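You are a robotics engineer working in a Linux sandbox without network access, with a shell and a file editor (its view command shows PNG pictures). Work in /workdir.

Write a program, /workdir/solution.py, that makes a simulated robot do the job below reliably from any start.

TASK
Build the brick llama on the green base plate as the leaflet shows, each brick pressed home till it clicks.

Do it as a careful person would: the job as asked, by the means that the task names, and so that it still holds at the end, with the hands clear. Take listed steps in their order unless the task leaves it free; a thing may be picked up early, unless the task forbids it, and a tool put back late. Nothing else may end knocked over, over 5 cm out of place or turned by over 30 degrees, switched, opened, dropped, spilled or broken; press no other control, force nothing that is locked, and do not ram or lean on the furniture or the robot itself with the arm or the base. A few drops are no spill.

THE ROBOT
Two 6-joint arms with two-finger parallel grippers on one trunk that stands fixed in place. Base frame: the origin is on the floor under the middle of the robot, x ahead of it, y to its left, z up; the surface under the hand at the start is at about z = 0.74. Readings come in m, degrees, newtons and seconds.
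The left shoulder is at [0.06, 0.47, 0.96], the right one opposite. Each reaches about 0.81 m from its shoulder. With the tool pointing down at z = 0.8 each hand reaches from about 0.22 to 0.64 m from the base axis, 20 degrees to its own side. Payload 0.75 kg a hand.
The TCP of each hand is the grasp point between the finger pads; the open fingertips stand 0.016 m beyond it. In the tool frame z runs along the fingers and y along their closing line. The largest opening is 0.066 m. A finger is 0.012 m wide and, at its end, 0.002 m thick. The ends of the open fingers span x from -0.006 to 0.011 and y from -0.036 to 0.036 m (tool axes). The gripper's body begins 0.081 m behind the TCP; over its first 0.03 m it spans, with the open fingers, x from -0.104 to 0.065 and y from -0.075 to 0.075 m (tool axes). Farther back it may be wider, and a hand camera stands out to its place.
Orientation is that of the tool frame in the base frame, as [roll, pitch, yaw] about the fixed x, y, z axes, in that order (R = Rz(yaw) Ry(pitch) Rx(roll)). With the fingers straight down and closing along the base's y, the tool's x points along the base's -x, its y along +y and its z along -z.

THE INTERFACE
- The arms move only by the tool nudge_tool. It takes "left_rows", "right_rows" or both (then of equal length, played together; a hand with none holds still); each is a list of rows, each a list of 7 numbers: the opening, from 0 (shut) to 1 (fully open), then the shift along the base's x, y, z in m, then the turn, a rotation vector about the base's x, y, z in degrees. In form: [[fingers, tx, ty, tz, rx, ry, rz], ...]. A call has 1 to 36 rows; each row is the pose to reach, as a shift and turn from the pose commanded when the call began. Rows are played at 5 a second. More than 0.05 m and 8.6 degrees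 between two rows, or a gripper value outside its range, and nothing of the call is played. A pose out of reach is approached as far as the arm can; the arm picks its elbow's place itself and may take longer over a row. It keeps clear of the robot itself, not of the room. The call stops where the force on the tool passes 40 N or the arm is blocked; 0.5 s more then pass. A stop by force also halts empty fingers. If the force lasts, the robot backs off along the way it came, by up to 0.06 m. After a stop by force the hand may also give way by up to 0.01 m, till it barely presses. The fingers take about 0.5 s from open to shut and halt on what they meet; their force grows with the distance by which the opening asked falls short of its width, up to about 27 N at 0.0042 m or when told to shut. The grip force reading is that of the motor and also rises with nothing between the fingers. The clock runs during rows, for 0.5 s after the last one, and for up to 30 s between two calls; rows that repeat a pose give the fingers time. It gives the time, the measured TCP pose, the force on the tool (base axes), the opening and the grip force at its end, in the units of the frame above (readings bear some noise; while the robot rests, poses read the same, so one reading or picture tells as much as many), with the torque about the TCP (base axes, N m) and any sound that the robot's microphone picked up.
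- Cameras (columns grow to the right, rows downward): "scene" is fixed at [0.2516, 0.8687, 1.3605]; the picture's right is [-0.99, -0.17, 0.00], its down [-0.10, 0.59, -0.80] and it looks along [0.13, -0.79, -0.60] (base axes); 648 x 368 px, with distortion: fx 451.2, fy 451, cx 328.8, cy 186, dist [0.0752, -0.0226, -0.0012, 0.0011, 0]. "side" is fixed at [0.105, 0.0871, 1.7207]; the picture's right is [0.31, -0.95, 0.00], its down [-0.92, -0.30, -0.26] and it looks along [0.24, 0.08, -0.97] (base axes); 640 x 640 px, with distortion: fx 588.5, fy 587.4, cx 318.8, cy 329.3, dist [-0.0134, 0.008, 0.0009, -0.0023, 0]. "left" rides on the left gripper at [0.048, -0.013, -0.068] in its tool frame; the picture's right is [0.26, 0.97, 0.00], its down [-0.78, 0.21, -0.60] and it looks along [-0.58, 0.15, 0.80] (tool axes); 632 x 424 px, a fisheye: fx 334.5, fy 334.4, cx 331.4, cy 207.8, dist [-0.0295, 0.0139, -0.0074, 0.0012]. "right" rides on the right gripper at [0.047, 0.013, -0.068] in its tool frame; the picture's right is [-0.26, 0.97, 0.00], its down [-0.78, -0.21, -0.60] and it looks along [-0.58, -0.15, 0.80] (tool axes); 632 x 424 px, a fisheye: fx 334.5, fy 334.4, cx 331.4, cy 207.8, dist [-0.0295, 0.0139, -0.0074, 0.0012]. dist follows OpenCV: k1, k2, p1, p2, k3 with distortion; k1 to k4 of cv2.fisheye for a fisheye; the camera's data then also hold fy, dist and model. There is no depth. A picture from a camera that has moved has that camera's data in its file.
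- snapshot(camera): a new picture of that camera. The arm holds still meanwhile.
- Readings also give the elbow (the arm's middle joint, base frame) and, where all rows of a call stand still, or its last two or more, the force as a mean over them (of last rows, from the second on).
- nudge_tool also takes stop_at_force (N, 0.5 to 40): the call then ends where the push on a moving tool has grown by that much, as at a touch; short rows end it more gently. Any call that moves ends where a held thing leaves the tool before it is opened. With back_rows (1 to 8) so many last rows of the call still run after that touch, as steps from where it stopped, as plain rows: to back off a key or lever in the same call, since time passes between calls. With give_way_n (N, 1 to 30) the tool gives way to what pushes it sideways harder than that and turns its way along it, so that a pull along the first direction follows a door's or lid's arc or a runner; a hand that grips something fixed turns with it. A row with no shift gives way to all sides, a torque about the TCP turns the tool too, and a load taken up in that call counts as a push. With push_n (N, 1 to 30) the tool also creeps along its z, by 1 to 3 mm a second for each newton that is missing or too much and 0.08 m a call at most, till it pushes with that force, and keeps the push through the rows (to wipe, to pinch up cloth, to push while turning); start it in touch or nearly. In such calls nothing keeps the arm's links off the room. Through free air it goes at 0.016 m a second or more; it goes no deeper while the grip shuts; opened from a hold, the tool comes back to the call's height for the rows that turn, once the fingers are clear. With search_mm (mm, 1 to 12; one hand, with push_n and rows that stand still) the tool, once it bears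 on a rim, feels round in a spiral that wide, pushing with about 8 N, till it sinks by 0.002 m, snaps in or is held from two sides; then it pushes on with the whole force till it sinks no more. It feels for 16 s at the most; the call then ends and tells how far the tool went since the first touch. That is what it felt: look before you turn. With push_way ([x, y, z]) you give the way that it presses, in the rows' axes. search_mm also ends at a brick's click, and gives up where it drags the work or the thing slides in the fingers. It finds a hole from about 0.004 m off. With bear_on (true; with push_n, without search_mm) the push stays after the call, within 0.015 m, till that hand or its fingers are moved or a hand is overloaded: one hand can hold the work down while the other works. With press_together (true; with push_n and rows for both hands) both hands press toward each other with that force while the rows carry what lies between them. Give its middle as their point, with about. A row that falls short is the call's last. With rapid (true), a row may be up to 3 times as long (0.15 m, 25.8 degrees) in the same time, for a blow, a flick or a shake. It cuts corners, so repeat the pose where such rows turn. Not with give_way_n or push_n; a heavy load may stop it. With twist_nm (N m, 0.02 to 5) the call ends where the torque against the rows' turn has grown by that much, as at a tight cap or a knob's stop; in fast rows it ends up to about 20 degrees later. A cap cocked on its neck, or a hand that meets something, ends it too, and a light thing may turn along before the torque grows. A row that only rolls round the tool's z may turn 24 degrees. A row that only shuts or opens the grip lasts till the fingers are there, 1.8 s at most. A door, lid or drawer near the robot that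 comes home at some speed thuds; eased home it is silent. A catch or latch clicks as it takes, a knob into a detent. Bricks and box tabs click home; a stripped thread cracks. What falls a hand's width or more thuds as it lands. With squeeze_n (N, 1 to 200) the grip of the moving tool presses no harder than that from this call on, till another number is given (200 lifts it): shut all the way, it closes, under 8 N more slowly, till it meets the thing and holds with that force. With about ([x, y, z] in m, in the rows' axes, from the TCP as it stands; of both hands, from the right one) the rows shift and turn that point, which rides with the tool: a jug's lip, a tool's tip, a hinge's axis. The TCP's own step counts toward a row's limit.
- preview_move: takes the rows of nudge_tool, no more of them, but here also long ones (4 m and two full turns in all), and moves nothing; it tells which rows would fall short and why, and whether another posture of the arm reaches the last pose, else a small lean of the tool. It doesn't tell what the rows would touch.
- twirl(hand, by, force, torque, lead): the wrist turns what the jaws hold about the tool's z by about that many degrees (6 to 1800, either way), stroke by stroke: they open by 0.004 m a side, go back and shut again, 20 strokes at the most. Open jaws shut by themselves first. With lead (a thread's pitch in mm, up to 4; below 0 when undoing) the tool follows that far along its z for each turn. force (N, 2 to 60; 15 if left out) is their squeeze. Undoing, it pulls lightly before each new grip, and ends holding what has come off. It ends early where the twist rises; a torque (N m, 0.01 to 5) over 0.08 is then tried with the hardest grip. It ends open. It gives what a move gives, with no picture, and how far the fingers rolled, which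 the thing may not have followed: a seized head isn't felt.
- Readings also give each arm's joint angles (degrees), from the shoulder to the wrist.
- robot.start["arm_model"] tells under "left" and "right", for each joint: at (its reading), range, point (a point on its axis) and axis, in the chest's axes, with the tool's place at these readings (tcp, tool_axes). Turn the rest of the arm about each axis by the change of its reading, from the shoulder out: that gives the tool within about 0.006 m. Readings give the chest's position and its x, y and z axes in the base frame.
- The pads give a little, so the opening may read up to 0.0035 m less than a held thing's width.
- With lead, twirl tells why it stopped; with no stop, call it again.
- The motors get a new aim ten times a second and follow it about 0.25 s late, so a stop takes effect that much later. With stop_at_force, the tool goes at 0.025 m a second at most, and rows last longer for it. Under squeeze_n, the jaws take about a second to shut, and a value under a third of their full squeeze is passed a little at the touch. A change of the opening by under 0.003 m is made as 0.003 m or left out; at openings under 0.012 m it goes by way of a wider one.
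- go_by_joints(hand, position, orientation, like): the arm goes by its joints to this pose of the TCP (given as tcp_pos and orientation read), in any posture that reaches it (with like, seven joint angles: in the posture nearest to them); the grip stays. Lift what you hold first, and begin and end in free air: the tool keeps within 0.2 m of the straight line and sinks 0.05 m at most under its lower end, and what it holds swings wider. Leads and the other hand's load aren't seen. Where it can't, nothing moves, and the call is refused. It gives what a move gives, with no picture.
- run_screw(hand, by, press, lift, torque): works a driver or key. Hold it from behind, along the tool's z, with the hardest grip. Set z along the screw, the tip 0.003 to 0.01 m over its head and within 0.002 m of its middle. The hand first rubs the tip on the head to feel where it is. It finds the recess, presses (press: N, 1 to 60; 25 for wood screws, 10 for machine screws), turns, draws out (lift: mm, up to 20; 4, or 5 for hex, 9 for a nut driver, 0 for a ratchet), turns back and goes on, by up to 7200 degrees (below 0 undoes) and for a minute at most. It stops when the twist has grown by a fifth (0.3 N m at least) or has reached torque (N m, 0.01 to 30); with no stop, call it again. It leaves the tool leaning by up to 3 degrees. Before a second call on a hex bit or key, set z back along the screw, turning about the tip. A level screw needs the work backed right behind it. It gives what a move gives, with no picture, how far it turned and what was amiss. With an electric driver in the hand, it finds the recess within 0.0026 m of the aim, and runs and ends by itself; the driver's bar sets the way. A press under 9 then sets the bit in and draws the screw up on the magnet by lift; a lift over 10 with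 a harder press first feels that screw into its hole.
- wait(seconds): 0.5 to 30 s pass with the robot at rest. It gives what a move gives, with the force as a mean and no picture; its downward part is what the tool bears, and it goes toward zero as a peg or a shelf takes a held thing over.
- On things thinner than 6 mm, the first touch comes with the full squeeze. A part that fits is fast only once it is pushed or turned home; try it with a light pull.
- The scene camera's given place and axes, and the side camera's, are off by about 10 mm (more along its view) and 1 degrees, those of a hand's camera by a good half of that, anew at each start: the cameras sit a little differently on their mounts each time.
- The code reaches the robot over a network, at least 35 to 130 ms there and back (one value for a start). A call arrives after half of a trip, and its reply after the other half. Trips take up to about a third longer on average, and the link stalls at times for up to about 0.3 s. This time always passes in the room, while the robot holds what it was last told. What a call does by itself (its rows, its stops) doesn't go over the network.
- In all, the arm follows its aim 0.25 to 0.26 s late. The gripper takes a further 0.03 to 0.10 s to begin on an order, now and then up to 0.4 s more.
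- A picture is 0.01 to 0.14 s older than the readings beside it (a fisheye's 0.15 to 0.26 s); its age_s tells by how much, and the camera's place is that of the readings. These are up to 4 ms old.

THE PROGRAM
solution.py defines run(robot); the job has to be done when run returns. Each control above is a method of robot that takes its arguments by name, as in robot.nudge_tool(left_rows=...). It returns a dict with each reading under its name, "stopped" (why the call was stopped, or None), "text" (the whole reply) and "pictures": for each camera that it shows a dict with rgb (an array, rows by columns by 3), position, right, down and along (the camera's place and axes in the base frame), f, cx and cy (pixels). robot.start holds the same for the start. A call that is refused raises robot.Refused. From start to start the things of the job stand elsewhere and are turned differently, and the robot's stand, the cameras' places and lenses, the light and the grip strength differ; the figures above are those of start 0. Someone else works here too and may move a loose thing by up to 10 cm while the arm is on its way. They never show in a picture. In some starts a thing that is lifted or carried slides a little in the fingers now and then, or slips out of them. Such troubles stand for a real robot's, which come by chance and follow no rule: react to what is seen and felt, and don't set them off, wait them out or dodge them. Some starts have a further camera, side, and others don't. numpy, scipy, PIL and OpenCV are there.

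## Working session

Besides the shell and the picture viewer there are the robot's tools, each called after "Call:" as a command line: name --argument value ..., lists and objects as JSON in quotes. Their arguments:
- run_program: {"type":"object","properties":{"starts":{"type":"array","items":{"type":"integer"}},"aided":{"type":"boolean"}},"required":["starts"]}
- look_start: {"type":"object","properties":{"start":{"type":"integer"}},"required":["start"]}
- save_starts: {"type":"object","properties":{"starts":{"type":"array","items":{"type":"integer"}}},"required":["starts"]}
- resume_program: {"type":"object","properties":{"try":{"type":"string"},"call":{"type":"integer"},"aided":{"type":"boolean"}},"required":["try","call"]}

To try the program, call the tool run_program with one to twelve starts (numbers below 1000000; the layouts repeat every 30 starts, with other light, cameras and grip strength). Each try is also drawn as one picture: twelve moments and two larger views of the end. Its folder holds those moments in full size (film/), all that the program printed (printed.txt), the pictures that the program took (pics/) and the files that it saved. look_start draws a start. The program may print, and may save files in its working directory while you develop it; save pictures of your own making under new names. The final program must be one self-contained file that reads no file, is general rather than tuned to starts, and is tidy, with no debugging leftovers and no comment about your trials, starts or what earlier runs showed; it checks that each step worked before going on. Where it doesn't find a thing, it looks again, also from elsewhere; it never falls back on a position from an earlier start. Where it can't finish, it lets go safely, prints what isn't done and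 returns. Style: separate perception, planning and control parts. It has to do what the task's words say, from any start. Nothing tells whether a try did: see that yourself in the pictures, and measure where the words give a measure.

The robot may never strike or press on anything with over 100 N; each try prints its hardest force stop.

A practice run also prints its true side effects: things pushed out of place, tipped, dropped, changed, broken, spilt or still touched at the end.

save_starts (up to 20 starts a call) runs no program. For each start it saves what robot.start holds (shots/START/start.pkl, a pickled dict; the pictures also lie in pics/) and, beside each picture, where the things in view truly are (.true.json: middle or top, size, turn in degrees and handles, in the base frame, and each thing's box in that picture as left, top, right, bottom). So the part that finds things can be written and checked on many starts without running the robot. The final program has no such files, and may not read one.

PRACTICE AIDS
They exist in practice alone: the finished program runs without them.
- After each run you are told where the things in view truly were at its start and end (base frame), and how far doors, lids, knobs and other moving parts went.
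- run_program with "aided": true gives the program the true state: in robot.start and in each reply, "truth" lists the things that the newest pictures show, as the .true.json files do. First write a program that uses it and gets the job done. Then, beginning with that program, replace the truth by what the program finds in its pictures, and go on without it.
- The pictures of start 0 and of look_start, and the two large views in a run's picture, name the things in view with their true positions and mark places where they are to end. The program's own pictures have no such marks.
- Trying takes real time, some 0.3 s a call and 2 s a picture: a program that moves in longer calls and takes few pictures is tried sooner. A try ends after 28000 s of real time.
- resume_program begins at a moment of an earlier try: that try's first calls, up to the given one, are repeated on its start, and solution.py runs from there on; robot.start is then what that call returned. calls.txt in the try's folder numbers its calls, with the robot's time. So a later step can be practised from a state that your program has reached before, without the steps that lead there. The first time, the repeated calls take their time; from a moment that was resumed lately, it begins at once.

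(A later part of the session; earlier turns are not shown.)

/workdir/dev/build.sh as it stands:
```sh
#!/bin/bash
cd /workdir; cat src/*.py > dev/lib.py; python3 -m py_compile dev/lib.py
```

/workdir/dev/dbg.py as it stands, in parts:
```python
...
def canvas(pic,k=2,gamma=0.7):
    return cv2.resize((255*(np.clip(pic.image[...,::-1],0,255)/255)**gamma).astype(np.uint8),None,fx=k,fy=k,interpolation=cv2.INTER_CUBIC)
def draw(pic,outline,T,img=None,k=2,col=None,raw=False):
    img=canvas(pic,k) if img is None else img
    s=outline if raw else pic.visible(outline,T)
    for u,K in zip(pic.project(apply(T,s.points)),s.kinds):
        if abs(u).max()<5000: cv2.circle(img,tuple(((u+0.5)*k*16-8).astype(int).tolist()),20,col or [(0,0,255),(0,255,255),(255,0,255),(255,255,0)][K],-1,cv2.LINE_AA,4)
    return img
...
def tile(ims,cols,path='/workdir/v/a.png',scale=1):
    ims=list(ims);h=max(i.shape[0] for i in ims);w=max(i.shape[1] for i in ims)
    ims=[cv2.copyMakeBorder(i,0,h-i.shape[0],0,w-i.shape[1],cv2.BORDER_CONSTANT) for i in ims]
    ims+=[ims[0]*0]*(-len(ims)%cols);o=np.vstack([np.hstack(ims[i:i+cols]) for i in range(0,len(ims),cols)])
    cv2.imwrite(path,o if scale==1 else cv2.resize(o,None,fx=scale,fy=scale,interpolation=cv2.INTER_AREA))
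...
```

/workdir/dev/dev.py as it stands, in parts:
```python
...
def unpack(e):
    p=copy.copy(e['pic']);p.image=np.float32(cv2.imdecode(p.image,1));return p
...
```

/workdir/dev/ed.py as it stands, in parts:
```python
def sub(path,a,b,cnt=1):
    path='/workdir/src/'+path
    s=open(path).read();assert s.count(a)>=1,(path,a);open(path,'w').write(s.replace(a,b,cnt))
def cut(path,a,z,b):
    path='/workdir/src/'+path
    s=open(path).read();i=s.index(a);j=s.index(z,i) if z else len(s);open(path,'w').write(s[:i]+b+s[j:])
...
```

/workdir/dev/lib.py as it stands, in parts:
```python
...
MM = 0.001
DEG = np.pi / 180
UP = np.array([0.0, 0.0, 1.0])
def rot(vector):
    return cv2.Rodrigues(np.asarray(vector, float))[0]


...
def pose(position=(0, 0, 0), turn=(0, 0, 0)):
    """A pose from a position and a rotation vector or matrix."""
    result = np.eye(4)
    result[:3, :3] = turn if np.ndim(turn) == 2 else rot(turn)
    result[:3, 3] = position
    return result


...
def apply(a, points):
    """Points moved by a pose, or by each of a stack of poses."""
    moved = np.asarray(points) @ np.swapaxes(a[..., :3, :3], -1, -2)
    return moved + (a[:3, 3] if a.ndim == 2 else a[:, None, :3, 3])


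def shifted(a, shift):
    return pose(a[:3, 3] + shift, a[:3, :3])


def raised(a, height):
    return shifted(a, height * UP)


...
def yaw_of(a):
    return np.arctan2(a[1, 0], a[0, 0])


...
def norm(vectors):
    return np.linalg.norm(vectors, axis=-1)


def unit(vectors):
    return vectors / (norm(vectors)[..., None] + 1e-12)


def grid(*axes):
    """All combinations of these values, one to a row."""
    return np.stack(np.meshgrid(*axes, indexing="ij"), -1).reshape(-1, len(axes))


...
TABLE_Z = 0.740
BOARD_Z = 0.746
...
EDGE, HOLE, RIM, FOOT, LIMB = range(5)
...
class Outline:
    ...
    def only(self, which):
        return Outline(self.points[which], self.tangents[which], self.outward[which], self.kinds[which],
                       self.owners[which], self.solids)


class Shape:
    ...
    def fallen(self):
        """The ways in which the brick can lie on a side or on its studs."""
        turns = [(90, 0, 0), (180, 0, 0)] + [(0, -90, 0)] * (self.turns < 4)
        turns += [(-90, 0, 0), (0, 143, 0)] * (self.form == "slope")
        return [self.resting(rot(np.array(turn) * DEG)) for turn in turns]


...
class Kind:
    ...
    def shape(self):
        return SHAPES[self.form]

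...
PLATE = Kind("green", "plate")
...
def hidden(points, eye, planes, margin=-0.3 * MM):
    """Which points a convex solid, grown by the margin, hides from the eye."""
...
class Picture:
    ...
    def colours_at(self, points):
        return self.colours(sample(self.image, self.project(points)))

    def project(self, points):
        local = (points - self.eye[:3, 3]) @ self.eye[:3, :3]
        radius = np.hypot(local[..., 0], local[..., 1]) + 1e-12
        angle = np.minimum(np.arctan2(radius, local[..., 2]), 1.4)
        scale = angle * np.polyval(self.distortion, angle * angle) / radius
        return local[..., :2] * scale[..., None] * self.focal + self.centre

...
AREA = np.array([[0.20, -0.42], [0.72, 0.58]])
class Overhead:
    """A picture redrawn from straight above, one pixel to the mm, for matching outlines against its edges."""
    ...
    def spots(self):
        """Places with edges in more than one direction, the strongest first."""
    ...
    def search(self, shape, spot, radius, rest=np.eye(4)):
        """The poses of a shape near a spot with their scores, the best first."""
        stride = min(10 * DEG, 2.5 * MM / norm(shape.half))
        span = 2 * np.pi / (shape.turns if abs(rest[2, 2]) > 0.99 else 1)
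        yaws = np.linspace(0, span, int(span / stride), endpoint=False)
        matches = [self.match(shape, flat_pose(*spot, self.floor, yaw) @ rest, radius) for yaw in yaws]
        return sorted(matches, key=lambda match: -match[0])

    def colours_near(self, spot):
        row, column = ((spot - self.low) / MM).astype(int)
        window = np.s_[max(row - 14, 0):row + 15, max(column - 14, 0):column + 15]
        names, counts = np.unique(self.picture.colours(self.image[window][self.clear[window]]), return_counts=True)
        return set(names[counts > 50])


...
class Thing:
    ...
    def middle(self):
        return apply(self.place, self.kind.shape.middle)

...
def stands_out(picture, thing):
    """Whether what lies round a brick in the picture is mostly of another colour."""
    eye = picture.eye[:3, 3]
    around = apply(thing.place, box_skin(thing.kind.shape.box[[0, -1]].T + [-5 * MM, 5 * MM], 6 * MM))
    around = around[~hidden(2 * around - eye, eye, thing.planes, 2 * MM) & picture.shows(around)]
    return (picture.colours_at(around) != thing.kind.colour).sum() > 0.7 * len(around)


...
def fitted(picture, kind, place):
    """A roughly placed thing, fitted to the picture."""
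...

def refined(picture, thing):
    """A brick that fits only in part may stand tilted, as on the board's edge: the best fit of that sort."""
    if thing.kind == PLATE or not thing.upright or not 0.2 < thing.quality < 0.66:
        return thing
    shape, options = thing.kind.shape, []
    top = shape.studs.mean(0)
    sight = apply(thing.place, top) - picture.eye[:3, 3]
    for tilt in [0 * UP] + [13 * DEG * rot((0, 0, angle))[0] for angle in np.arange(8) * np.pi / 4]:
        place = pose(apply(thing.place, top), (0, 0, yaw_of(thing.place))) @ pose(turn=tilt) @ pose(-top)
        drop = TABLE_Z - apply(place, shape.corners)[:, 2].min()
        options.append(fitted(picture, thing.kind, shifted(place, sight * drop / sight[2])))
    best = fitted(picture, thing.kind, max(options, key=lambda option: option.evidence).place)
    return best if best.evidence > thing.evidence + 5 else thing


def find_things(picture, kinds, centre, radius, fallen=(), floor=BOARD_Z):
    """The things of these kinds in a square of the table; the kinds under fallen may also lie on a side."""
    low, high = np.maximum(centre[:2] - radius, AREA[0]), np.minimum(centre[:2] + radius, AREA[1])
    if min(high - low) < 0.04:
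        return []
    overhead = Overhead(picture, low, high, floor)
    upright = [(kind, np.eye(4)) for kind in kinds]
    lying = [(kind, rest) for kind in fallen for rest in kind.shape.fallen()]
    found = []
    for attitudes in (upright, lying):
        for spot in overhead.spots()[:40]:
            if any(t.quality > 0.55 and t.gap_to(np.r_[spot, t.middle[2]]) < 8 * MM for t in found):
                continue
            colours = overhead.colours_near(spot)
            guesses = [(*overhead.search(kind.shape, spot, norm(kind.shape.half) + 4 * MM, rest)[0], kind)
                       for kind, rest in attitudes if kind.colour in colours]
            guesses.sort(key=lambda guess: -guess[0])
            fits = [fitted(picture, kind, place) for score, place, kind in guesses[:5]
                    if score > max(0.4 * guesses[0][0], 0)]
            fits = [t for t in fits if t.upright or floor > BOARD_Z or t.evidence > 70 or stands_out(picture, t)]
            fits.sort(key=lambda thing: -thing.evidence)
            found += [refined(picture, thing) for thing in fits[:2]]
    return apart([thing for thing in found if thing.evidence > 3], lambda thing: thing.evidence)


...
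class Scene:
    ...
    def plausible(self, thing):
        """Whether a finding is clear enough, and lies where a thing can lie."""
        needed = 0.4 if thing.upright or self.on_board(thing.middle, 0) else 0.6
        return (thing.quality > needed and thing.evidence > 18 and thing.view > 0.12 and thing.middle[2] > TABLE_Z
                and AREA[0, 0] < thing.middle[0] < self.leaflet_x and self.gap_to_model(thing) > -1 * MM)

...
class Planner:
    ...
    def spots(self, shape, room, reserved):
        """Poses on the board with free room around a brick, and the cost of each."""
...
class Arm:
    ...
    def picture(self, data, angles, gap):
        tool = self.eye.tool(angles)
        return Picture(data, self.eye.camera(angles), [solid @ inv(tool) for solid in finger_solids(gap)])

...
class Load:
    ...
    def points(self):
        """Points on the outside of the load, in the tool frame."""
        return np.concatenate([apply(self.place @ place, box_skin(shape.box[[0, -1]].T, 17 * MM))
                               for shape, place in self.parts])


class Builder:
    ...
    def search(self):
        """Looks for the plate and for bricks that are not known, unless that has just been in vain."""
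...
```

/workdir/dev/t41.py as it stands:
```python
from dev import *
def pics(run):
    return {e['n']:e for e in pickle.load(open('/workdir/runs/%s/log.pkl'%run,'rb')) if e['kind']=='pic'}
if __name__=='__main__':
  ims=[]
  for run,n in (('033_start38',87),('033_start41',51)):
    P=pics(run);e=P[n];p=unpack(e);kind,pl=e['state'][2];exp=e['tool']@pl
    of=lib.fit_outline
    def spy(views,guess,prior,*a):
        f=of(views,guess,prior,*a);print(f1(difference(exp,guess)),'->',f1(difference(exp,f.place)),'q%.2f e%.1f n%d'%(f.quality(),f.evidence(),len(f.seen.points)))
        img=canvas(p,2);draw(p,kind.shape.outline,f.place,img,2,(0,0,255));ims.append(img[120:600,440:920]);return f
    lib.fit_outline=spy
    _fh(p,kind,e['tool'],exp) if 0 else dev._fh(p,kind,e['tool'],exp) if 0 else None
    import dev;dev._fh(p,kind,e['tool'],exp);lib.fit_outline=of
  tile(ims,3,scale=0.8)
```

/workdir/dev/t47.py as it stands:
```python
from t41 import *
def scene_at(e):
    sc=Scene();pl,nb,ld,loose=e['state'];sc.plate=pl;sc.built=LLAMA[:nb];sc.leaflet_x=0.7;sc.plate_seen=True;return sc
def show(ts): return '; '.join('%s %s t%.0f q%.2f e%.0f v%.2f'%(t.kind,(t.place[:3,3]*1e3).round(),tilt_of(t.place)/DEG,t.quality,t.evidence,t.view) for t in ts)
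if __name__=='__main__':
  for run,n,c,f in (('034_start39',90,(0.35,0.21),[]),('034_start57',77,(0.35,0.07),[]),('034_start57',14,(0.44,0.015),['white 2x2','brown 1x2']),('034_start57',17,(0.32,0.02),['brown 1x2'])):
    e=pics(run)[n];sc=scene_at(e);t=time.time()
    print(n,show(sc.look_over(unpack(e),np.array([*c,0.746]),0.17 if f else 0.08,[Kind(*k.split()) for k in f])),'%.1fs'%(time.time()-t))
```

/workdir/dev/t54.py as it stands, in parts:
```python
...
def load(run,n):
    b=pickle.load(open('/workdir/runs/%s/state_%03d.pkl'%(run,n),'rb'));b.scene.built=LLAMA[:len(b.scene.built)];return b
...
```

```bash
cd /workdir && cat src/c_fit.py; cat > dev/t65.py <<'E'
from t47 import *
run='048_start133';P=pics(run);spot=np.array([0.287,0.318,0.748]);K=Kind('brown','1x2')
b=pickle.load(open('/workdir/runs/%s/state_032.pkl'%run,'rb'))
for n in (4,83,93,99,103,113,123,133):
    e=P[n];p=unpack(e);sc=scene_at(e);sc.leaflet_x=b.scene.leaflet_x;sc.board=b.scene.board
    c=np.array([0.32,0.36,0.746]);ov=Overhead(p,np.maximum(c[:2]-0.17,AREA[0]),np.minimum(c[:2]+0.17,AREA[1]),BOARD_Z)
    sp=ov.spots();k=np.argmin(norm(sp-spot[:2]));print(n,'spot',k,(sp[k]*1e3).round(),ov.colours_near(sp[k]))
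    for rest in [np.eye(4)]+list(K.shape.fallen()):
        s,pl=ov.search(K.shape,sp[k],norm(K.shape.half)+4*MM,rest)[0];t=fitted(p,K,pl);print('   %.0f'%s,show([t]),stands_out(p,t),sc.plausible(t),(t.middle*1e3).round())
    print('  ->',show([t for t in find_things(p,[K],c,0.17,[K])]))
E
cd dev && python3 t65.py
```

```text
# =============================================================================
# Perception
# =============================================================================

# ----- Pictures and edge fitting -----

def sample(image, pixels):
    """The image's values at fractional pixels; zero outside it."""
    flat = pixels.reshape(-1, 2).astype(np.float32)
    padded = np.r_[flat, np.zeros((1024 - len(flat) % 1024, 2), np.float32)].reshape(-1, 1024, 2)
    values = cv2.remap(image, padded, None, cv2.INTER_LINEAR, borderMode=cv2.BORDER_CONSTANT)
    return values.reshape(-1, *image.shape[2:])[:len(flat)].reshape(pixels.shape[:-1] + image.shape[2:])


def hidden(points, eye, planes, margin=-0.3 * MM):
    """Which points a convex solid, grown by the margin, hides from the eye."""
    here = points @ planes[:, :3].T + planes[:, 3] - margin
    there = planes[:, :3] @ eye + planes[:, 3] - margin
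    with np.errstate(divide="ignore", invalid="ignore"):
        crossing = here / (here - there)
    enters = np.where(here > 0, np.where(there < 0, crossing, 2), 0).max(1)
    leaves = np.where((here <= 0) & (there > 0), crossing, 1).min(1)
    return enters < leaves


def facing(outline, eye):
    """The part of an outline that its own thing does not hide from the eye."""
    sight = unit(eye - outline.points)
    outward, axial = ((v * sight).sum(1) for v in (outline.outward, np.cross(outline.outward, outline.tangents)))
    clear = np.select([outline.kinds == FOOT, outline.kinds == HOLE, outline.kinds == LIMB],
                      [outward > 0.25, abs(axial) > 0.25, abs(outward) < 0.09], True)
    for planes in outline.solids:
        clear[clear] = ~hidden(outline.points[clear], eye, planes)
    return outline.only(clear)


def camera_pose(data):
    return pose(data["position"], rotvec(np.array([data["right"], data["down"], data["along"]]).T))


# Colours as red, blue and brightness against the play board's, in the terms of hue_of: plain, in shade and in glare.
PALETTE = {"board": [(0, 0, 0)], "black": [(0.23, -0.20, -0.45)], "teal": [(-0.40, -0.20, 0)],
           "green": [(-0.66, -0.73, -0.10)], "red": [(1.30, -0.21, -0.32)],
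           "white": [(0.23, -0.22, 0.06), (0.21, -0.20, -0.12)], "beige": [(0.33, -0.47, 0), (0.30, -0.43, -0.16)],
           "pink": [(0.70, 0.02, -0.04), (0.80, -0.02, -0.20)], "yellow": [(0.57, -1.35, -0.05), (0.50, -0.85, -0.08)],
           "brown": [(0.54, -0.41, -0.27), (0.37, -0.22, -0.38), (0.40, -0.24, -0.16)]}
COLOUR_NAMES = np.array([name for name, hues in PALETTE.items() for _ in hues])
COLOUR_HUES = np.concatenate(list(PALETTE.values()))


def hue_of(rgb):
    red, green, blue = np.moveaxis(np.log(np.asarray(rgb, float) + 8), -1, 0)
    return np.stack([red - green, blue - green, 0.3 * green], -1)


def board_hue(data):
    """The hue of the blue play board, which tells the camera's colour cast."""
    hues = hue_of(np.asarray(data["rgb"])[::4, ::4]).reshape(-1, 3)
    hue = np.array([-0.28, 0.2, 1.42])
    for width in (0.2, 0.12):
        alike = hues[norm(hues - hue) < width]
        hue = np.median(alike, 0) if len(alike) > 200 else hue
    return hue


class Picture:
    """A picture of a hand's fisheye camera, taken from a pose, with the solids that are in the way."""

    def __init__(self, data, eye, blockers=(), cast=None):
        self.focal = np.array([data["f"], data["fy"]])
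        self.centre = np.array([data["cx"], data["cy"]])
        self.distortion = np.r_[np.array(data["dist"])[::-1], 1]
        self.image = cv2.GaussianBlur(np.asarray(data["rgb"], np.float32), (0, 0), 0.7)
        self.size = np.array(self.image.shape[1::-1])
        self.eye = eye
        self.blockers = list(blockers)
        self.cast = board_hue(data) if cast is None else cast

    def behind(self, solids):
        """The same picture with more in the way."""
        other = copy.copy(self)
        other.blockers = self.blockers + list(solids)
        return other

    def colours(self, rgb):
        return COLOUR_NAMES[norm((hue_of(rgb) - self.cast)[..., None, :] - COLOUR_HUES).argmin(-1)]

    def colours_at(self, points):
        return self.colours(sample(self.image, self.project(points)))

    def project(self, points):
        local = (points - self.eye[:3, 3]) @ self.eye[:3, :3]
        radius = np.hypot(local[..., 0], local[..., 1]) + 1e-12
        angle = np.minimum(np.arctan2(radius, local[..., 2]), 1.4)
        scale = angle * np.polyval(self.distortion, angle * angle) / radius
        return local[..., :2] * scale[..., None] * self.focal + self.centre

    def shows(self, points, margin=1 * MM):
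        """Which points are in the frame and not behind a blocker."""
        pixels = self.project(points)
        clear = ((pixels > 4) & (pixels < self.size - 5)).all(-1)
        for planes in self.blockers:
            clear[clear] = ~hidden(points[clear], self.eye[:3, 3], planes, margin)
        return clear

    def visible(self, outline, place):
        """The part of an outline that can be seen when its thing is at that place."""
        seen = facing(outline, apply(inv(place), self.eye[:3, 3]))
        return seen.only(self.shows(apply(place, seen.points)))

    def across(self, outline, place):
        """The pixels of an outline and the directions across its edges there, pointing outward."""
        pixels = self.project(apply(place, outline.points))
        along = unit(self.project(apply(place, outline.points + 1e-4 * outline.tangents)) - pixels)
        out = self.project(apply(place, outline.points + 1e-4 * outline.outward)) - pixels
        normals = along[..., ::-1] * [-1, 1]
        return pixels, normals * np.where((out * normals).sum(-1) < 0, -1, 1)[..., None]

    def find_edges(self, pixels, normals, kinds, reach):
        """How far along each normal the picture's nearest strong edge lies, and its clearness from 0 to 1."""
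        steps = np.arange(-reach - 1, reach + 1.01, 0.5)
        line = pixels[:, None] + steps[None, :, None] * normals[:, None]
        aside = (normals[:, ::-1] * [-1, 1])[:, None]
        profile = sum(sample(self.image, line + k * aside) for k in (-1, 0, 1)) / 3
        profile /= profile.mean((1, 2), keepdims=True) + 20
        strength = edge_strength(profile[:, 2:] - profile[:, :-2], kinds[:, None])
        steps = steps[2:-2]
        before, here, after = strength[:, :-2], strength[:, 1:-1], strength[:, 2:]
        peaks = np.where((here >= before) & (here > after), np.maximum(here, 0), 0)
        best = np.arange(len(pixels)), np.argmax(peaks * np.exp(-(steps / reach) ** 2), 1)
        curve = np.minimum(before[best] - 2 * here[best] + after[best], -1e-6)
        offsets = steps[best[1]] + np.clip(0.25 * (before[best] - after[best]) / curve, -0.5, 0.5)
        return offsets, clearness(peaks[best])


def edge_strength(change, kinds):
    """A hole is darker than what is around it and a stud's rim is brighter; other edges may be either."""
    brighter = change.mean(-1)
    return np.where(kinds == HOLE, brighter, np.where(kinds == RIM, -brighter, np.sqrt((change ** 2).mean(-1))))


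def clearness(strength):
    strength = np.maximum(strength, 0)
    return strength ** 2 / (strength ** 2 + 0.04 ** 2)


# How much each sort of edge counts, and how well an outline agrees with a picture by mere chance.
EDGE_TRUST = np.array([1.0, 1.0, 0.6, 0.3, 1.0])
CHANCE = 0.3


@dataclass
class Fit:
    """Where an outline fits, how sure that is, and how well each of its visible points agrees."""

    place: np.ndarray
    information: np.ndarray
    seen: Outline
    agreement: np.ndarray

    def quality(self, which=slice(None)):
        trust = EDGE_TRUST[self.seen.kinds[which]]
        return float(trust @ self.agreement[which] / (trust.sum() + 3))

    def evidence(self):
        return float(EDGE_TRUST[self.seen.kinds] @ (self.agreement - CHANCE))


def spread(shift, height, tilt, turn):
    """The information matrix of a guess that is off by about these mm and degrees."""
    return np.diag(np.r_[np.array([shift, shift, height]) * MM, np.array([tilt, tilt, turn]) * DEG] ** -2.0)


def claims(pixels, normals, kinds, offsets):
    """The share that each point of an outline has in the edge that it found; a nearer point takes it away."""
    found = pixels + offsets[:, None] * normals
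    pairs = KDTree(pixels).query_pairs(10, output_type="ndarray")
    own, other = np.r_[pairs, pairs[:, ::-1]].T
    step = found[own] - pixels[other]
    across = abs((step * normals[other]).sum(1))
    rival = (abs((normals[own] * normals[other]).sum(1)) > 0.9) & (norm(step) ** 2 - across ** 2 < 6 ** 2)
    rival &= (kinds[other] != FOOT) & (kinds[own] + kinds[other] != HOLE + RIM)
    taken = np.bincount(own, rival & (across < abs(offsets[own]) - 0.5), len(pixels)) > 0
    shared = np.bincount(own, rival * ~taken[other] * np.exp(-(norm(found[own] - found[other]) / 3) ** 2), len(pixels))
    return ~taken / (1 + shared)


def fit_outline(views, guess, prior, reaches=(6, 4, 3, 2, 2)):
    """Moves a guessed pose till the outline lies on the edges of the pictures; views are (picture, outline)."""
    place = guess
    for reach in reaches:
        found = []
        for picture, outline in views:
            seen = picture.visible(outline, place)
            pixels, normals = picture.across(seen, place)
            offsets, clear = picture.find_edges(pixels, normals, seen.kinds, reach)
            trust = clear * EDGE_TRUST[seen.kinds] * claims(pixels, normals, seen.kinds, offsets)
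            found.append((picture, seen, normals, (pixels * normals).sum(1) + offsets, clear, trust))
        for width in (0.5, 0.33, 0.25):
            information, pull, agreement = prior.copy(), prior @ difference(place, guess), []
            for picture, seen, normals, goal, clear, trust in found:
                points = apply(place, seen.points)
                at, *nudged = [(picture.project(points + 1e-5 * step) * normals).sum(1)
                               for step in (np.zeros(3), *place[:3, :3].T)]
                slope = (np.array(nudged) - at).T * 1e5
                tolerance = np.hypot(width * reach, 0.2 * MM * norm(slope))
                slope = np.c_[slope, np.cross(seen.points, slope)]
                error = goal - at
                weight = trust / (1 + (error / tolerance) ** 2) ** 2 / (reach / 2) ** 2
                information += slope.T @ (slope * weight[:, None])
                pull += slope.T @ (weight * error)
                agreement.append(clear * np.exp(-error ** 2))
            step = np.linalg.solve(information, pull)
            place = place @ pose(step[:3], step[3:])
    seen = found[0][1] if len(found) == 1 else Outline.joined([entry[1] for entry in found])
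    return Fit(place, information, seen, np.concatenate(agreement))


def fit_among(picture, outline, expected, guesses, prior):
    """The best fit that starts from the expected pose or from the most promising of a stack of guesses."""
    seen = picture.visible(outline, expected)
    seen = seen.only(slice(None, None, len(seen.points) // 250 + 1))
    _, normals = picture.across(seen, expected)
    pixels = picture.project(apply(guesses, seen.points))
    soft = cv2.GaussianBlur(picture.image, (0, 0), 1.3)
    outer, inner = (sample(soft, pixels + step * normals) for step in (2, -2))
    change = (outer - inner) / ((outer + inner).mean(-1, keepdims=True) + 40)
    scores = clearness(edge_strength(change, seen.kinds)) @ EDGE_TRUST[seen.kinds]
    starts = [expected, *guesses[np.argsort(-scores)[:2]]]
    return max((fit_outline([(picture, outline)], start, prior) for start in starts), key=Fit.evidence)


def fit_mount(shots, nominal):
    """The camera's pose on the hand, from pictures of the dark fingers; shots are (picture data, gap)."""
    views = [(Picture(data, nominal), finger_outline(gap)) for data, gap in shots]
    steps = np.arange(-14, 14.1, 2) * MM
    shifts = grid(steps, steps, steps)
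    places = np.tile(np.eye(4), (len(shifts), 1, 1))
    places[:, :3, 3] = shifts
    score = -(norm(shifts) / (60 * MM)) ** 2
    for picture, outline in views:
        pixels, normals = picture.across(outline.only(slice(None, None, 2)), places)
        light = np.log(picture.image.max(2) + 10)
        score += np.clip(sample(light, pixels + 6 * normals) - sample(light, pixels - 6 * normals), -0.5, 0.5).mean(1)
    fits = [fit_outline(views, places[i], spread(5, 5, 0.5, 0.5), (8, 5, 3, 2, 2)) for i in np.argsort(-score)[:6]]
    return inv(max(fits, key=Fit.quality).place) @ nominal
4 spot 1 [269. 312.] {np.str_('board'), np.str_('white'), np.str_('brown')}
   4 brown 1x2 [256. 308. 746.] t0 q0.07 e-70 v0.28 True False [256. 308. 756.]
   14 brown 1x2 [285. 325. 750.] t90 q0.46 e18 v0.67 True False [281. 316. 750.]
   6 brown 1x2 [282. 319. 770.] t178 q0.20 e-8 v0.72 True False [282. 319. 760.]
   13 brown 1x2 [268. 325. 762.] t89 q0.11 e-90 v0.56 False False [260. 329. 762.]
  -> brown 1x2 [285. 325. 750.] t90 q0.46 e18 v0.67
83 spot 2 [278. 328.] {np.str_('white'), np.str_('brown')}
   6 brown 1x2 [281. 317. 745.] t1 q0.26 e-4 v0.65 True False [281. 317. 754.]
   12 brown 1x2 [286. 325. 753.] t91 q0.29 e-1 v0.68 True False [281. 317. 753.]
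   9 brown 1x2 [281. 314. 769.] t177 q0.33 e2 v0.72 True False [281. 314. 760.]
   13 brown 1x2 [272. 329. 763.] t91 q0.36 e8 v0.71 True False [279. 323. 762.]
  -> brown 1x2 [279. 315. 738.] t1 q0.40 e12 v0.63
93 spot 0 [297. 310.] {np.str_('board'), np.str_('white'), np.str_('brown')}
   7 brown 1x2 [281. 316. 747.] t2 q0.28 e-1 v0.66 True False [281. 316. 757.]
   15 brown 1x2 [285. 328. 753.] t91 q0.27 e-3 v0.68 True False [281. 319. 753.]
   10 brown 1x2 [280. 317. 769.] t178 q0.27 e-2 v0.73 True False [280. 317. 760.]
   16 brown 1x2 [269. 326. 761.] t93 q0.48 e17 v0.70 True False [277. 321. 761.]
  -> brown 1x2 [285. 325. 750.] t91 q0.51 e23 v0.67
99 spot 4 [268. 317.] {np.str_('white')}
   7 brown 1x2 [280. 310. 748.] t1 q0.18 e-68 v0.57 True False [281. 310. 757.]
   19 brown 1x2 [275. 305. 753.] t88 q0.27 e-56 v0.58 True False [281. 313. 753.]
   10 brown 1x2 [281. 306. 769.] t178 q0.17 e-52 v0.62 True False [281. 306. 760.]
   8 brown 1x2 [297. 308. 761.] t89 q0.14 e-71 v0.60 True False [287. 307. 762.]
  -> 
103 spot 4 [277. 324.] {np.str_('white'), np.str_('brown')}
   3 brown 1x2 [262. 307. 746.] t2 q0.07 e-61 v0.18 False False [262. 307. 756.]
   11 brown 1x2 [285. 326. 753.] t92 q0.33 e4 v0.67 True False [281. 317. 752.]
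   6 brown 1x2 [282. 315. 770.] t177 q0.29 e0 v0.73 True False [282. 316. 761.]
   8 brown 1x2 [290. 325. 760.] t91 q0.41 e14 v0.70 True False [287. 315. 760.]
  -> brown 1x2 [275. 313. 742.] t14 q0.46 e19 v0.64
113 spot 2 [278. 328.] {np.str_('white'), np.str_('brown')}
   6 brown 1x2 [280. 317. 749.] t1 q0.41 e14 v0.65 True False [281. 317. 758.]
   13 brown 1x2 [288. 324. 756.] t90 q0.39 e11 v0.68 True False [282. 317. 756.]
   7 brown 1x2 [282. 317. 771.] t177 q0.40 e11 v0.72 True False [281. 317. 761.]
   13 brown 1x2 [272. 330. 763.] t90 q0.37 e9 v0.70 True False [279. 323. 762.]
  -> brown 1x2 [279. 315. 738.] t1 q0.41 e14 v0.62
123 spot 0 [296. 309.] {np.str_('board'), np.str_('white'), np.str_('brown')}
   9 brown 1x2 [281. 316. 747.] t2 q0.27 e-2 v0.66 True False [281. 316. 757.]
   15 brown 1x2 [286. 326. 751.] t94 q0.30 e1 v0.67 True False [281. 318. 750.]
   11 brown 1x2 [282. 316. 772.] t179 q0.38 e8 v0.74 True False [282. 317. 763.]
   14 brown 1x2 [269. 326. 762.] t92 q0.46 e15 v0.70 True False [277. 321. 761.]
  -> brown 1x2 [285. 325. 750.] t91 q0.48 e20 v0.67
133 spot 4 [276. 323.] {np.str_('white'), np.str_('brown')}
   4 brown 1x2 [273. 302. 746.] t0 q0.10 e-50 v0.16 False False [273. 302. 756.]
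   12 brown 1x2 [285. 326. 753.] t91 q0.30 e1 v0.68 True False [281. 318. 753.]
   6 brown 1x2 [280. 317. 773.] t177 q0.36 e7 v0.74 True False [281. 318. 763.]
   9 brown 1x2 [288. 325. 762.] t92 q0.31 e2 v0.71 True False [286. 316. 762.]
  -> brown 1x2 [278. 312. 739.] t11 q0.42 e14 v0.64
```

```bash
cd /workdir && cat > dev/t66.py <<'E'
from t47 import *
run='048_start133';P=pics(run);spot=np.array([0.283,0.317,0.748]);K=Kind('brown','1x2')
b=pickle.load(open('/workdir/runs/%s/state_032.pkl'%run,'rb'));ims=[]
for n in (4,83,93,103,41):
    e=P[n];p=unpack(e);sc=scene_at(e);sc.leaflet_x=b.scene.leaflet_x;sc.board=b.scene.board
    c=np.array([0.32,0.36,0.746]);ov=Overhead(p,np.maximum(c[:2]-0.17,AREA[0]),np.minimum(c[:2]+0.17,AREA[1]),TABLE_Z)
    sp=ov.spots();k=np.argmin(norm(sp-spot[:2]));print(n,'spot',k,(sp[k]*1e3).round(),ov.colours_near(sp[k]))
    for j,rest in enumerate([np.eye(4)]+list(K.shape.fallen())):
        s,pl=ov.search(K.shape,sp[k],norm(K.shape.half)+4*MM,rest)[0];t=fitted(p,K,pl);print('   %.0f'%s,show([t]),stands_out(p,t),sc.plausible(t),(t.middle*1e3).round())
        if j==1:
            img=canvas(p,5);draw(p,K.shape.outline,t.place,img,5,(0,255,0));u=(p.project(t.middle[None])[0]*5).astype(int);ims.append(cv2.getRectSubPix(img,(400,400),tuple(map(float,u))))
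tile(ims,3,scale=1)
E
cd dev && python3 t66.py
```

```text
4 spot 1 [268. 311.] {np.str_('white'), np.str_('board'), np.str_('brown')}
   5 brown 1x2 [281. 316. 740.] t4 q0.34 e5 v0.63 True False [280. 315. 749.]
   16 brown 1x2 [285. 324. 748.] t89 q0.50 e23 v0.66 True False [280. 316. 748.]
   8 brown 1x2 [282. 318. 762.] t178 q0.32 e3 v0.70 True False [282. 318. 752.]
   13 brown 1x2 [267. 324. 756.] t86 q0.22 e-64 v0.59 False False [259. 330. 757.]
83 spot 2 [278. 328.] {np.str_('white'), np.str_('brown')}
   5 brown 1x2 [281. 314. 740.] t1 q0.26 e-3 v0.63 True False [281. 314. 750.]
   12 brown 1x2 [285. 325. 748.] t91 q0.33 e4 v0.66 True False [281. 317. 748.]
   7 brown 1x2 [280. 313. 765.] t179 q0.31 e-1 v0.71 True False [280. 313. 755.]
   13 brown 1x2 [271. 329. 757.] t91 q0.33 e4 v0.69 True False [278. 322. 756.]
93 spot 1 [269. 315.] {np.str_('white'), np.str_('board'), np.str_('brown')}
   4 brown 1x2 [251. 330. 740.] t2 q0.07 e-67 v0.20 False False [251. 330. 750.]
   13 brown 1x2 [285. 324. 747.] t90 q0.50 e23 v0.66 True False [280. 316. 748.]
   7 brown 1x2 [281. 318. 764.] t180 q0.27 e-2 v0.71 True False [281. 318. 755.]
   14 brown 1x2 [268. 326. 755.] t89 q0.11 e-95 v0.59 False False [260. 331. 756.]
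103 spot 3 [277. 325.] {np.str_('white'), np.str_('brown')}
   3 brown 1x2 [280. 316. 740.] t5 q0.37 e9 v0.64 True False [280. 315. 750.]
   12 brown 1x2 [284. 324. 748.] t90 q0.47 e21 v0.66 True False [280. 316. 748.]
   6 brown 1x2 [283. 320. 761.] t180 q0.27 e-3 v0.70 True False [283. 320. 752.]
   10 brown 1x2 [282. 329. 756.] t91 q0.36 e8 v0.68 True False [277. 321. 756.]
41 spot 4 [278. 334.] {np.str_('white'), np.str_('brown')}
   7 brown 1x2 [282. 318. 739.] t1 q0.26 e-3 v0.87 True False [282. 318. 748.]
   17 brown 1x2 [285. 325. 748.] t90 q0.61 e34 v0.93 True True [280. 317. 748.]
   10 brown 1x2 [282. 319. 757.] t178 q0.45 e15 v0.96 True False [281. 319. 747.]
   12 brown 1x2 [298. 320. 756.] t91 q0.28 e-1 v0.98 True False [289. 324. 756.]
```

View /workdir/v/a.png

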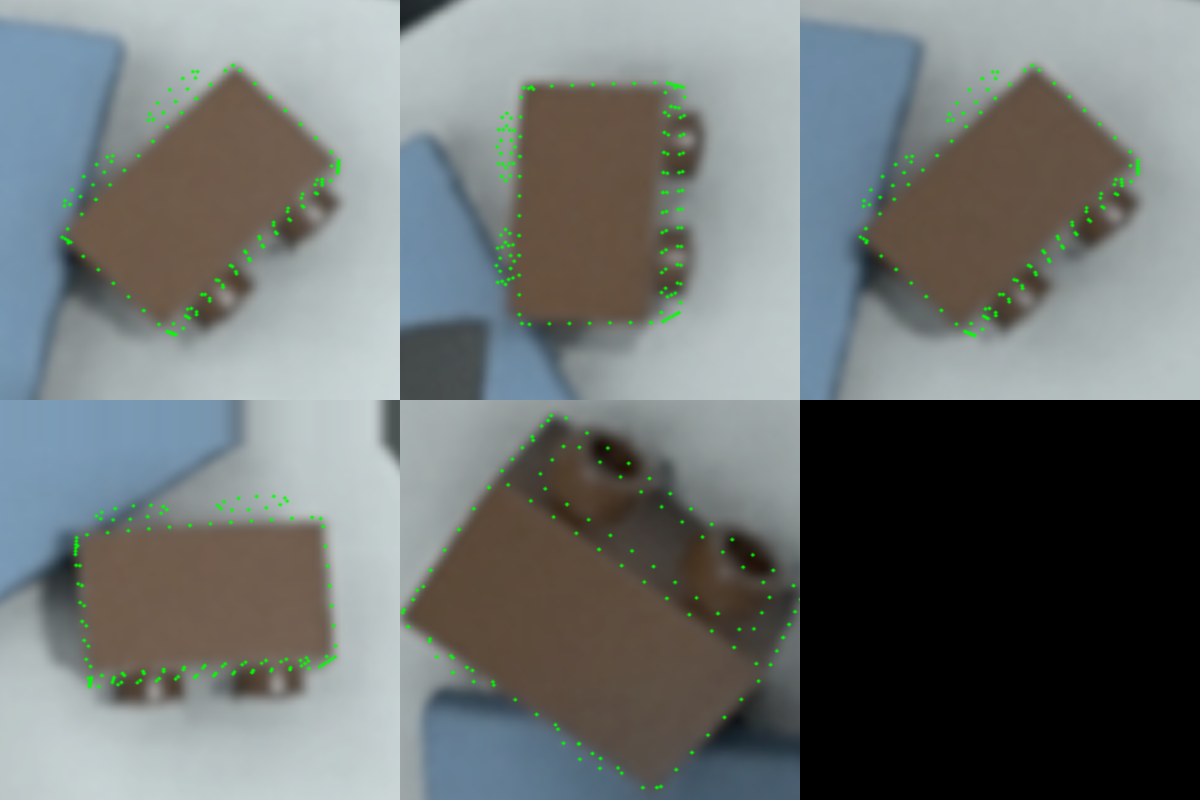

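```bash
cd /workdir && cat dev/truth.py; python3 - <<'E'
import json,glob
for s in range(30):
    T={}
    for f in glob.glob('shots/%d/pics/*.true.json'%s):
        d=json.load(open(f))
        for t in d[list(d)[0]] if isinstance(d[list(d)[0]],list) else d['things']:
            T[(t['name'],tuple(t.get('centre',t.get('top',[0]))))]=t
    print(s,[(t['name'][:22],t['tilt'],t['centre']) for t in T.values() if 'brick' in t['name'] and (t.get('tilt',0)>19 or t['centre'][2]<0.7545)])
E
```

```text
import json,glob,pickle,numpy as np
def things(i):
    th={}
    for f in glob.glob(f'/workdir/shots/{i}/pics/*.true.json'):
        for t in json.load(open(f))['things']:
            th[(t['name'],tuple(t['centre']))]=t
    return list(th.values())
def start(i): return pickle.load(open(f'/workdir/shots/{i}/start.pkl','rb'))
0 [('white two-by-two slope', 0, [0.273, 0.419, 0.752])]
1 []
2 [('brown one-by-two brick', 0, [0.284, 0.269, 0.752])]
3 []
4 []
5 []
6 []
7 []
8 [('brown one-by-two brick', 0, [0.323, 0.419, 0.752])]
9 []
10 []
11 []
12 []
13 [('brown one-by-two brick', 90, [0.287, 0.318, 0.748])]
14 []
15 []
16 []
17 []
18 []
19 [('brown one-by-two brick', 0, [0.396, 0.469, 0.752])]
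20 []
21 []
22 []
23 []
24 []
25 []
26 []
27 []
28 []
29 []
```

```bash
cd /workdir && cat dev/ed.py; cat > dev/t67.py <<'E'
from t47 import *
import lib
run='048_start133';P=pics(run);K=Kind('brown','1x2');ims=[]
old=lib.facing
def facing2(outline, eye, lim=0.4):
    sight = unit(eye - outline.points)
    outward, axial = ((v * sight).sum(1) for v in (outline.outward, np.cross(outline.outward, outline.tangents)))
    edge_on = (outline.kinds == RIM) & (abs(axial) < lim)
    clear = np.select([outline.kinds == FOOT, outline.kinds == HOLE, outline.kinds == LIMB, edge_on],
                      [outward > 0.25, abs(axial) > 0.25, abs(outward) < 0.09, outward > 0], True)
    for planes in outline.solids:
        clear[clear] = ~hidden(outline.points[clear], eye, planes)
    return replace(outline,kinds=np.where(edge_on,EDGE,outline.kinds)).only(clear)
p=unpack(P[41]);ov=Overhead(p,np.array([0.2,0.25]),np.array([0.35,0.4]),TABLE_Z)
t=fitted(p,K,ov.search(K.shape,np.array([0.278,0.334]),0.025,K.shape.fallen()[0])[0][1])
def flip(T): m=apply(T,K.shape.middle);return pose(m,(0,0,np.pi))@pose(-m)@T
for n in (4,83,93,99,103,113,123,133,41):
    p=unpack(P[n]);o=[]
    for f in (old,facing2):
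        lib.facing=f
        for T in (t.place,flip(t.place)):
            x=fitted(p,K,T);o.append('q%.2f e%3.0f'%(x.quality,x.evidence))
    print(n,o,(x.middle*1e3).round())
    img=canvas(p,5);draw(p,K.shape.outline,x.place,img,5,(0,255,0));u=(p.project(x.middle[None])[0]*5).astype(int);ims.append(cv2.getRectSubPix(img,(400,400),tuple(map(float,u))))
tile(ims,3,scale=.8)
E
cd dev && python3 t67.py
```

```text
def sub(path,a,b,cnt=1):
    path='/workdir/src/'+path
    s=open(path).read();assert s.count(a)>=1,(path,a);open(path,'w').write(s.replace(a,b,cnt))
def cut(path,a,z,b):
    path='/workdir/src/'+path
    s=open(path).read();i=s.index(a);j=s.index(z,i) if z else len(s);open(path,'w').write(s[:i]+b+s[j:])
A,B,C,D,E,F,G,H,I='a_geometry.py b_kit.py c_fit.py d_detect.py e_calibrate.py f_scene.py g_plan.py h_arm.py i_build.py'.split()
4 ['q0.48 e 20', 'q0.52 e 20', 'q0.49 e 22', 'q0.58 e 24'] [280. 316. 749.]
83 ['q0.36 e  8', 'q0.63 e 32', 'q0.52 e 29', 'q0.67 e 35'] [280. 316. 748.]
93 ['q0.51 e 24', 'q0.55 e 22', 'q0.52 e 24', 'q0.61 e 27'] [280. 317. 749.]
99 ['q0.29 e-48', 'q0.28 e-54', 'q0.30 e-44', 'q0.28 e-54'] [280. 317. 748.]
103 ['q0.38 e 10', 'q0.55 e 25', 'q0.49 e 23', 'q0.60 e 29'] [280. 316. 750.]
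113 ['q0.51 e 29', 'q0.62 e 31', 'q0.52 e 31', 'q0.67 e 35'] [280. 316. 748.]
123 ['q0.50 e 23', 'q0.55 e 23', 'q0.53 e 25', 'q0.60 e 26'] [280. 316. 749.]
133 ['q0.50 e 25', 'q0.56 e 26', 'q0.52 e 27', 'q0.61 e 30'] [280. 316. 750.]
41 ['q0.61 e 33', 'q0.67 e 40', 'q0.61 e 33', 'q0.67 e 40'] [280. 317. 748.]
```

View /workdir/v/a.png

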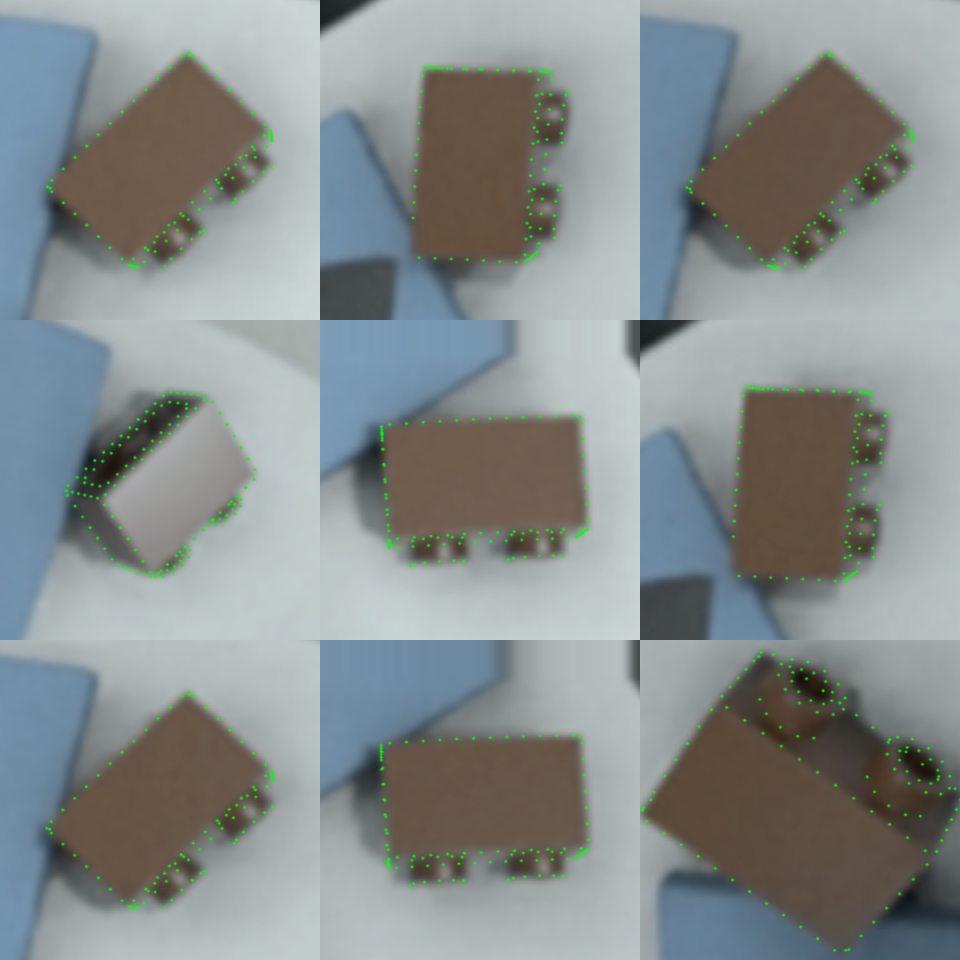

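```bash
cd /workdir && cp -r src dev/src_047 && cd dev && python3 - <<'E'
from ed import *
sub(C,'''    """The part of an outline that its own thing does not hide from the eye."""
    sight = unit(eye - outline.points)
    outward, axial = ((v * sight).sum(1) for v in (outline.outward, np.cross(outline.outward, outline.tangents)))
    clear = np.select([outline.kinds == FOOT, outline.kinds == HOLE, outline.kinds == LIMB],
                      [outward > 0.25, abs(axial) > 0.25, abs(outward) < 0.09], True)
    for planes in outline.solids:
        clear[clear] = ~hidden(outline.points[clear], eye, planes)
    return outline.only(clear)
''','''    """The part of an outline that its own thing does not hide from the eye; a rim seen edge-on is a plain edge."""
    sight = unit(eye - outline.points)
    outward, axial = ((v * sight).sum(1) for v in (outline.outward, np.cross(outline.outward, outline.tangents)))
    edge_on = (outline.kinds == RIM) & (abs(axial) < 0.3)
    clear = np.select([outline.kinds == FOOT, outline.kinds == HOLE, outline.kinds == LIMB, edge_on],
                      [outward > 0.25, abs(axial) > 0.25, abs(outward) < 0.09, outward > 0], True)
    for planes in outline.solids:
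        clear[clear] = ~hidden(outline.points[clear], eye, planes)
    return replace(outline, kinds=np.where(edge_on, EDGE, outline.kinds)).only(clear)
''')
cut(D,'def refined(','def find_things(','''def lowered(picture, shape, place, floor):
    """A pose moved along the line of sight till the brick touches that floor."""
    sight = place[:3, 3] - picture.eye[:3, 3]
    return shifted(place, sight * (floor - apply(place, shape.solid)[:, 2].min()) / sight[2])


def best_lie(picture, thing):
    """A brick on its side may have its studs at either end and lie on the board or beside it: the best such fit."""
    shape = thing.kind.shape
    studs = (shape.studs[:, None] + grid([-2, 2], [-2, 2], [2.5]) * MM).reshape(-1, 3)

    def merit(option):
        return option.evidence + 20 * (picture.colours_at(apply(option.place, studs)) == thing.kind.colour).mean()

    places = thing.place, pose(thing.middle, np.pi * UP) @ pose(-thing.middle) @ thing.place
    return max([thing] + [fitted(picture, thing.kind, lowered(picture, shape, place, floor))
                          for place in places for floor in (BOARD_Z, TABLE_Z)], key=merit)


def refined(picture, thing):
    """A brick that fits only in part may lie otherwise or stand tilted, as on the board's edge: the best such fit."""
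    if thing.kind == PLATE or not 0.2 < thing.quality < 0.66:
        return thing
    if not thing.upright:
        return best_lie(picture, thing)
    shape = thing.kind.shape
    top = shape.studs.mean(0)
    level = pose(apply(thing.place, top), (0, 0, yaw_of(thing.place)))
    tilts = [0 * UP] + [13 * DEG * rot((0, 0, angle))[0] for angle in np.arange(8) * np.pi / 4]
    options = [fitted(picture, thing.kind, lowered(picture, shape, level @ pose(turn=tilt) @ pose(-top), TABLE_Z))
               for tilt in tilts]
    best = fitted(picture, thing.kind, max(options, key=lambda option: option.evidence).place)
    return best if best.evidence > thing.evidence + 5 else thing


''')
E
sh build.sh 2>&1 || (cd .. && sh dev/build.sh); python3 t65.py | grep -- '->'
```

```text
  -> brown 1x2 [275. 308. 749.] t90 q0.58 e24 v0.65
  -> brown 1x2 [282. 318. 772.] t178 q0.46 e17 v0.73
  -> brown 1x2 [275. 308. 749.] t90 q0.61 e27 v0.66
  -> 
  -> brown 1x2 [290. 325. 756.] t88 q0.50 e24 v0.69
  -> brown 1x2 [286. 327. 748.] t92 q0.44 e20 v0.66
  -> brown 1x2 [275. 308. 749.] t92 q0.62 e27 v0.66
  -> brown 1x2 [290. 325. 761.] t91 q0.47 e21 v0.71
```

```bash
cd /workdir && cat dev/build.sh && cat > dev/t68.py <<'E'
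from t47 import *
run='048_start133';P=pics(run);spot=np.array([0.283,0.317,0.748]);K=Kind('brown','1x2');sh=K.shape
studs = (sh.studs[:, None] + grid([-2, 2], [-2, 2], [2.5]) * MM).reshape(-1, 3)
for n in (83,103,113,133):
    e=P[n];p=unpack(e)
    c=np.array([0.32,0.36,0.746]);ov=Overhead(p,np.maximum(c[:2]-0.17,AREA[0]),np.minimum(c[:2]+0.17,AREA[1]),BOARD_Z)
    sp=ov.spots();k=np.argmin(norm(sp-spot[:2]));print(n)
    for j,rest in enumerate(list(K.shape.fallen())):
      for dz in (0,-6*MM):
        ms=ov.search(K.shape,sp[k],norm(K.shape.half)+4*MM,raised(rest,dz));a=ms[0];b=next((m for m in ms if m[1][:3,2]@a[1][:3,2]<-0.5),None)
        o=''
        for s,pl in filter(None,(a,b)):
            t=fitted(p,K,pl);o+='   s%.0f %s q%.2f e%.0f st%.2f'%(s,(t.middle*1e3).round(),t.quality,t.evidence,(p.colours_at(apply(t.place,studs))=='brown').mean())
        print(' ',j,dz,o)
E
cd dev; python3 t68.py
```

```text
#!/bin/bash
cd /workdir; cat src/*.py > dev/lib.py; python3 -m py_compile dev/lib.py
83
  0 0    s13 [281. 317. 754.] q0.25 e-5 st0.62   s10 [280. 317. 753.] q0.58 e26 st1.00
  0 -0.006    s13 [281. 317. 749.] q0.23 e-8 st0.62   s11 [280. 316. 749.] q0.68 e35 st1.00
  1 0    s9 [281. 314. 760.] q0.33 e2 st1.00
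  1 -0.006    s8 [281. 319. 753.] q0.21 e-8 st1.00
  2 0    s14 [279. 323. 763.] q0.36 e8 st1.00   s13 [287. 317. 762.] q0.19 e-9 st1.00
  2 -0.006    s13 [286. 315. 755.] q0.28 e-0 st1.00   s13 [279. 322. 756.] q0.33 e5 st1.00
103
  0 0    s13 [282. 319. 752.] q0.43 e13 st1.00   s11 [280. 316. 752.] q0.60 e30 st1.00
  0 -0.006    s14 [280. 316. 748.] q0.43 e16 st0.50   s13 [280. 316. 750.] q0.59 e28 st1.00
  1 0    s6 [282. 316. 761.] q0.29 e0 st1.00
  1 -0.006    s7 [280. 316. 753.] q0.37 e8 st1.00
  2 0    s10 [287. 315. 760.] q0.43 e17 st0.50   s8 [278. 321. 762.] q0.27 e-5 st0.00
  2 -0.006    s11 [287. 315. 755.] q0.47 e20 st0.62   s8 [287. 315. 756.] q0.41 e11 st0.00
113
  0 0    s13 [282. 317. 754.] q0.36 e9 st0.62   s11 [282. 317. 756.] q0.38 e8 st0.25
  0 -0.006    s12 [280. 318. 748.] q0.31 e2 st1.00   s10 [279. 315. 748.] q0.32 e2 st0.75
  1 0    s7 [281. 317. 761.] q0.40 e11 st1.00
  1 -0.006    s7 [281. 319. 752.] q0.27 e-2 st1.00
  2 0    s14 [279. 323. 762.] q0.39 e11 st1.00   s12 [279. 323. 762.] q0.42 e12 st0.00
  2 -0.006    s13 [278. 322. 756.] q0.32 e4 st1.00   s10 [287. 315. 756.] q0.19 e-9 st1.00
133
  0 0    s13 [282. 319. 751.] q0.46 e20 st1.00   s12 [281. 317. 752.] q0.43 e13 st0.88
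  0 -0.006    s14 [280. 318. 747.] q0.32 e3 st0.75   s12 [281. 319. 748.] q0.38 e6 st0.00
  1 0    s6 [281. 318. 763.] q0.36 e7 st1.00
  1 -0.006    s7 [281. 317. 751.] q0.40 e11 st1.00
  2 0    s11 [287. 316. 761.] q0.47 e21 st0.62   s8 [287. 316. 761.] q0.38 e9 st0.00
  2 -0.006    s11 [286. 316. 755.] q0.30 e1 st0.88   s8 [287. 316. 756.] q0.38 e8 st0.00
```

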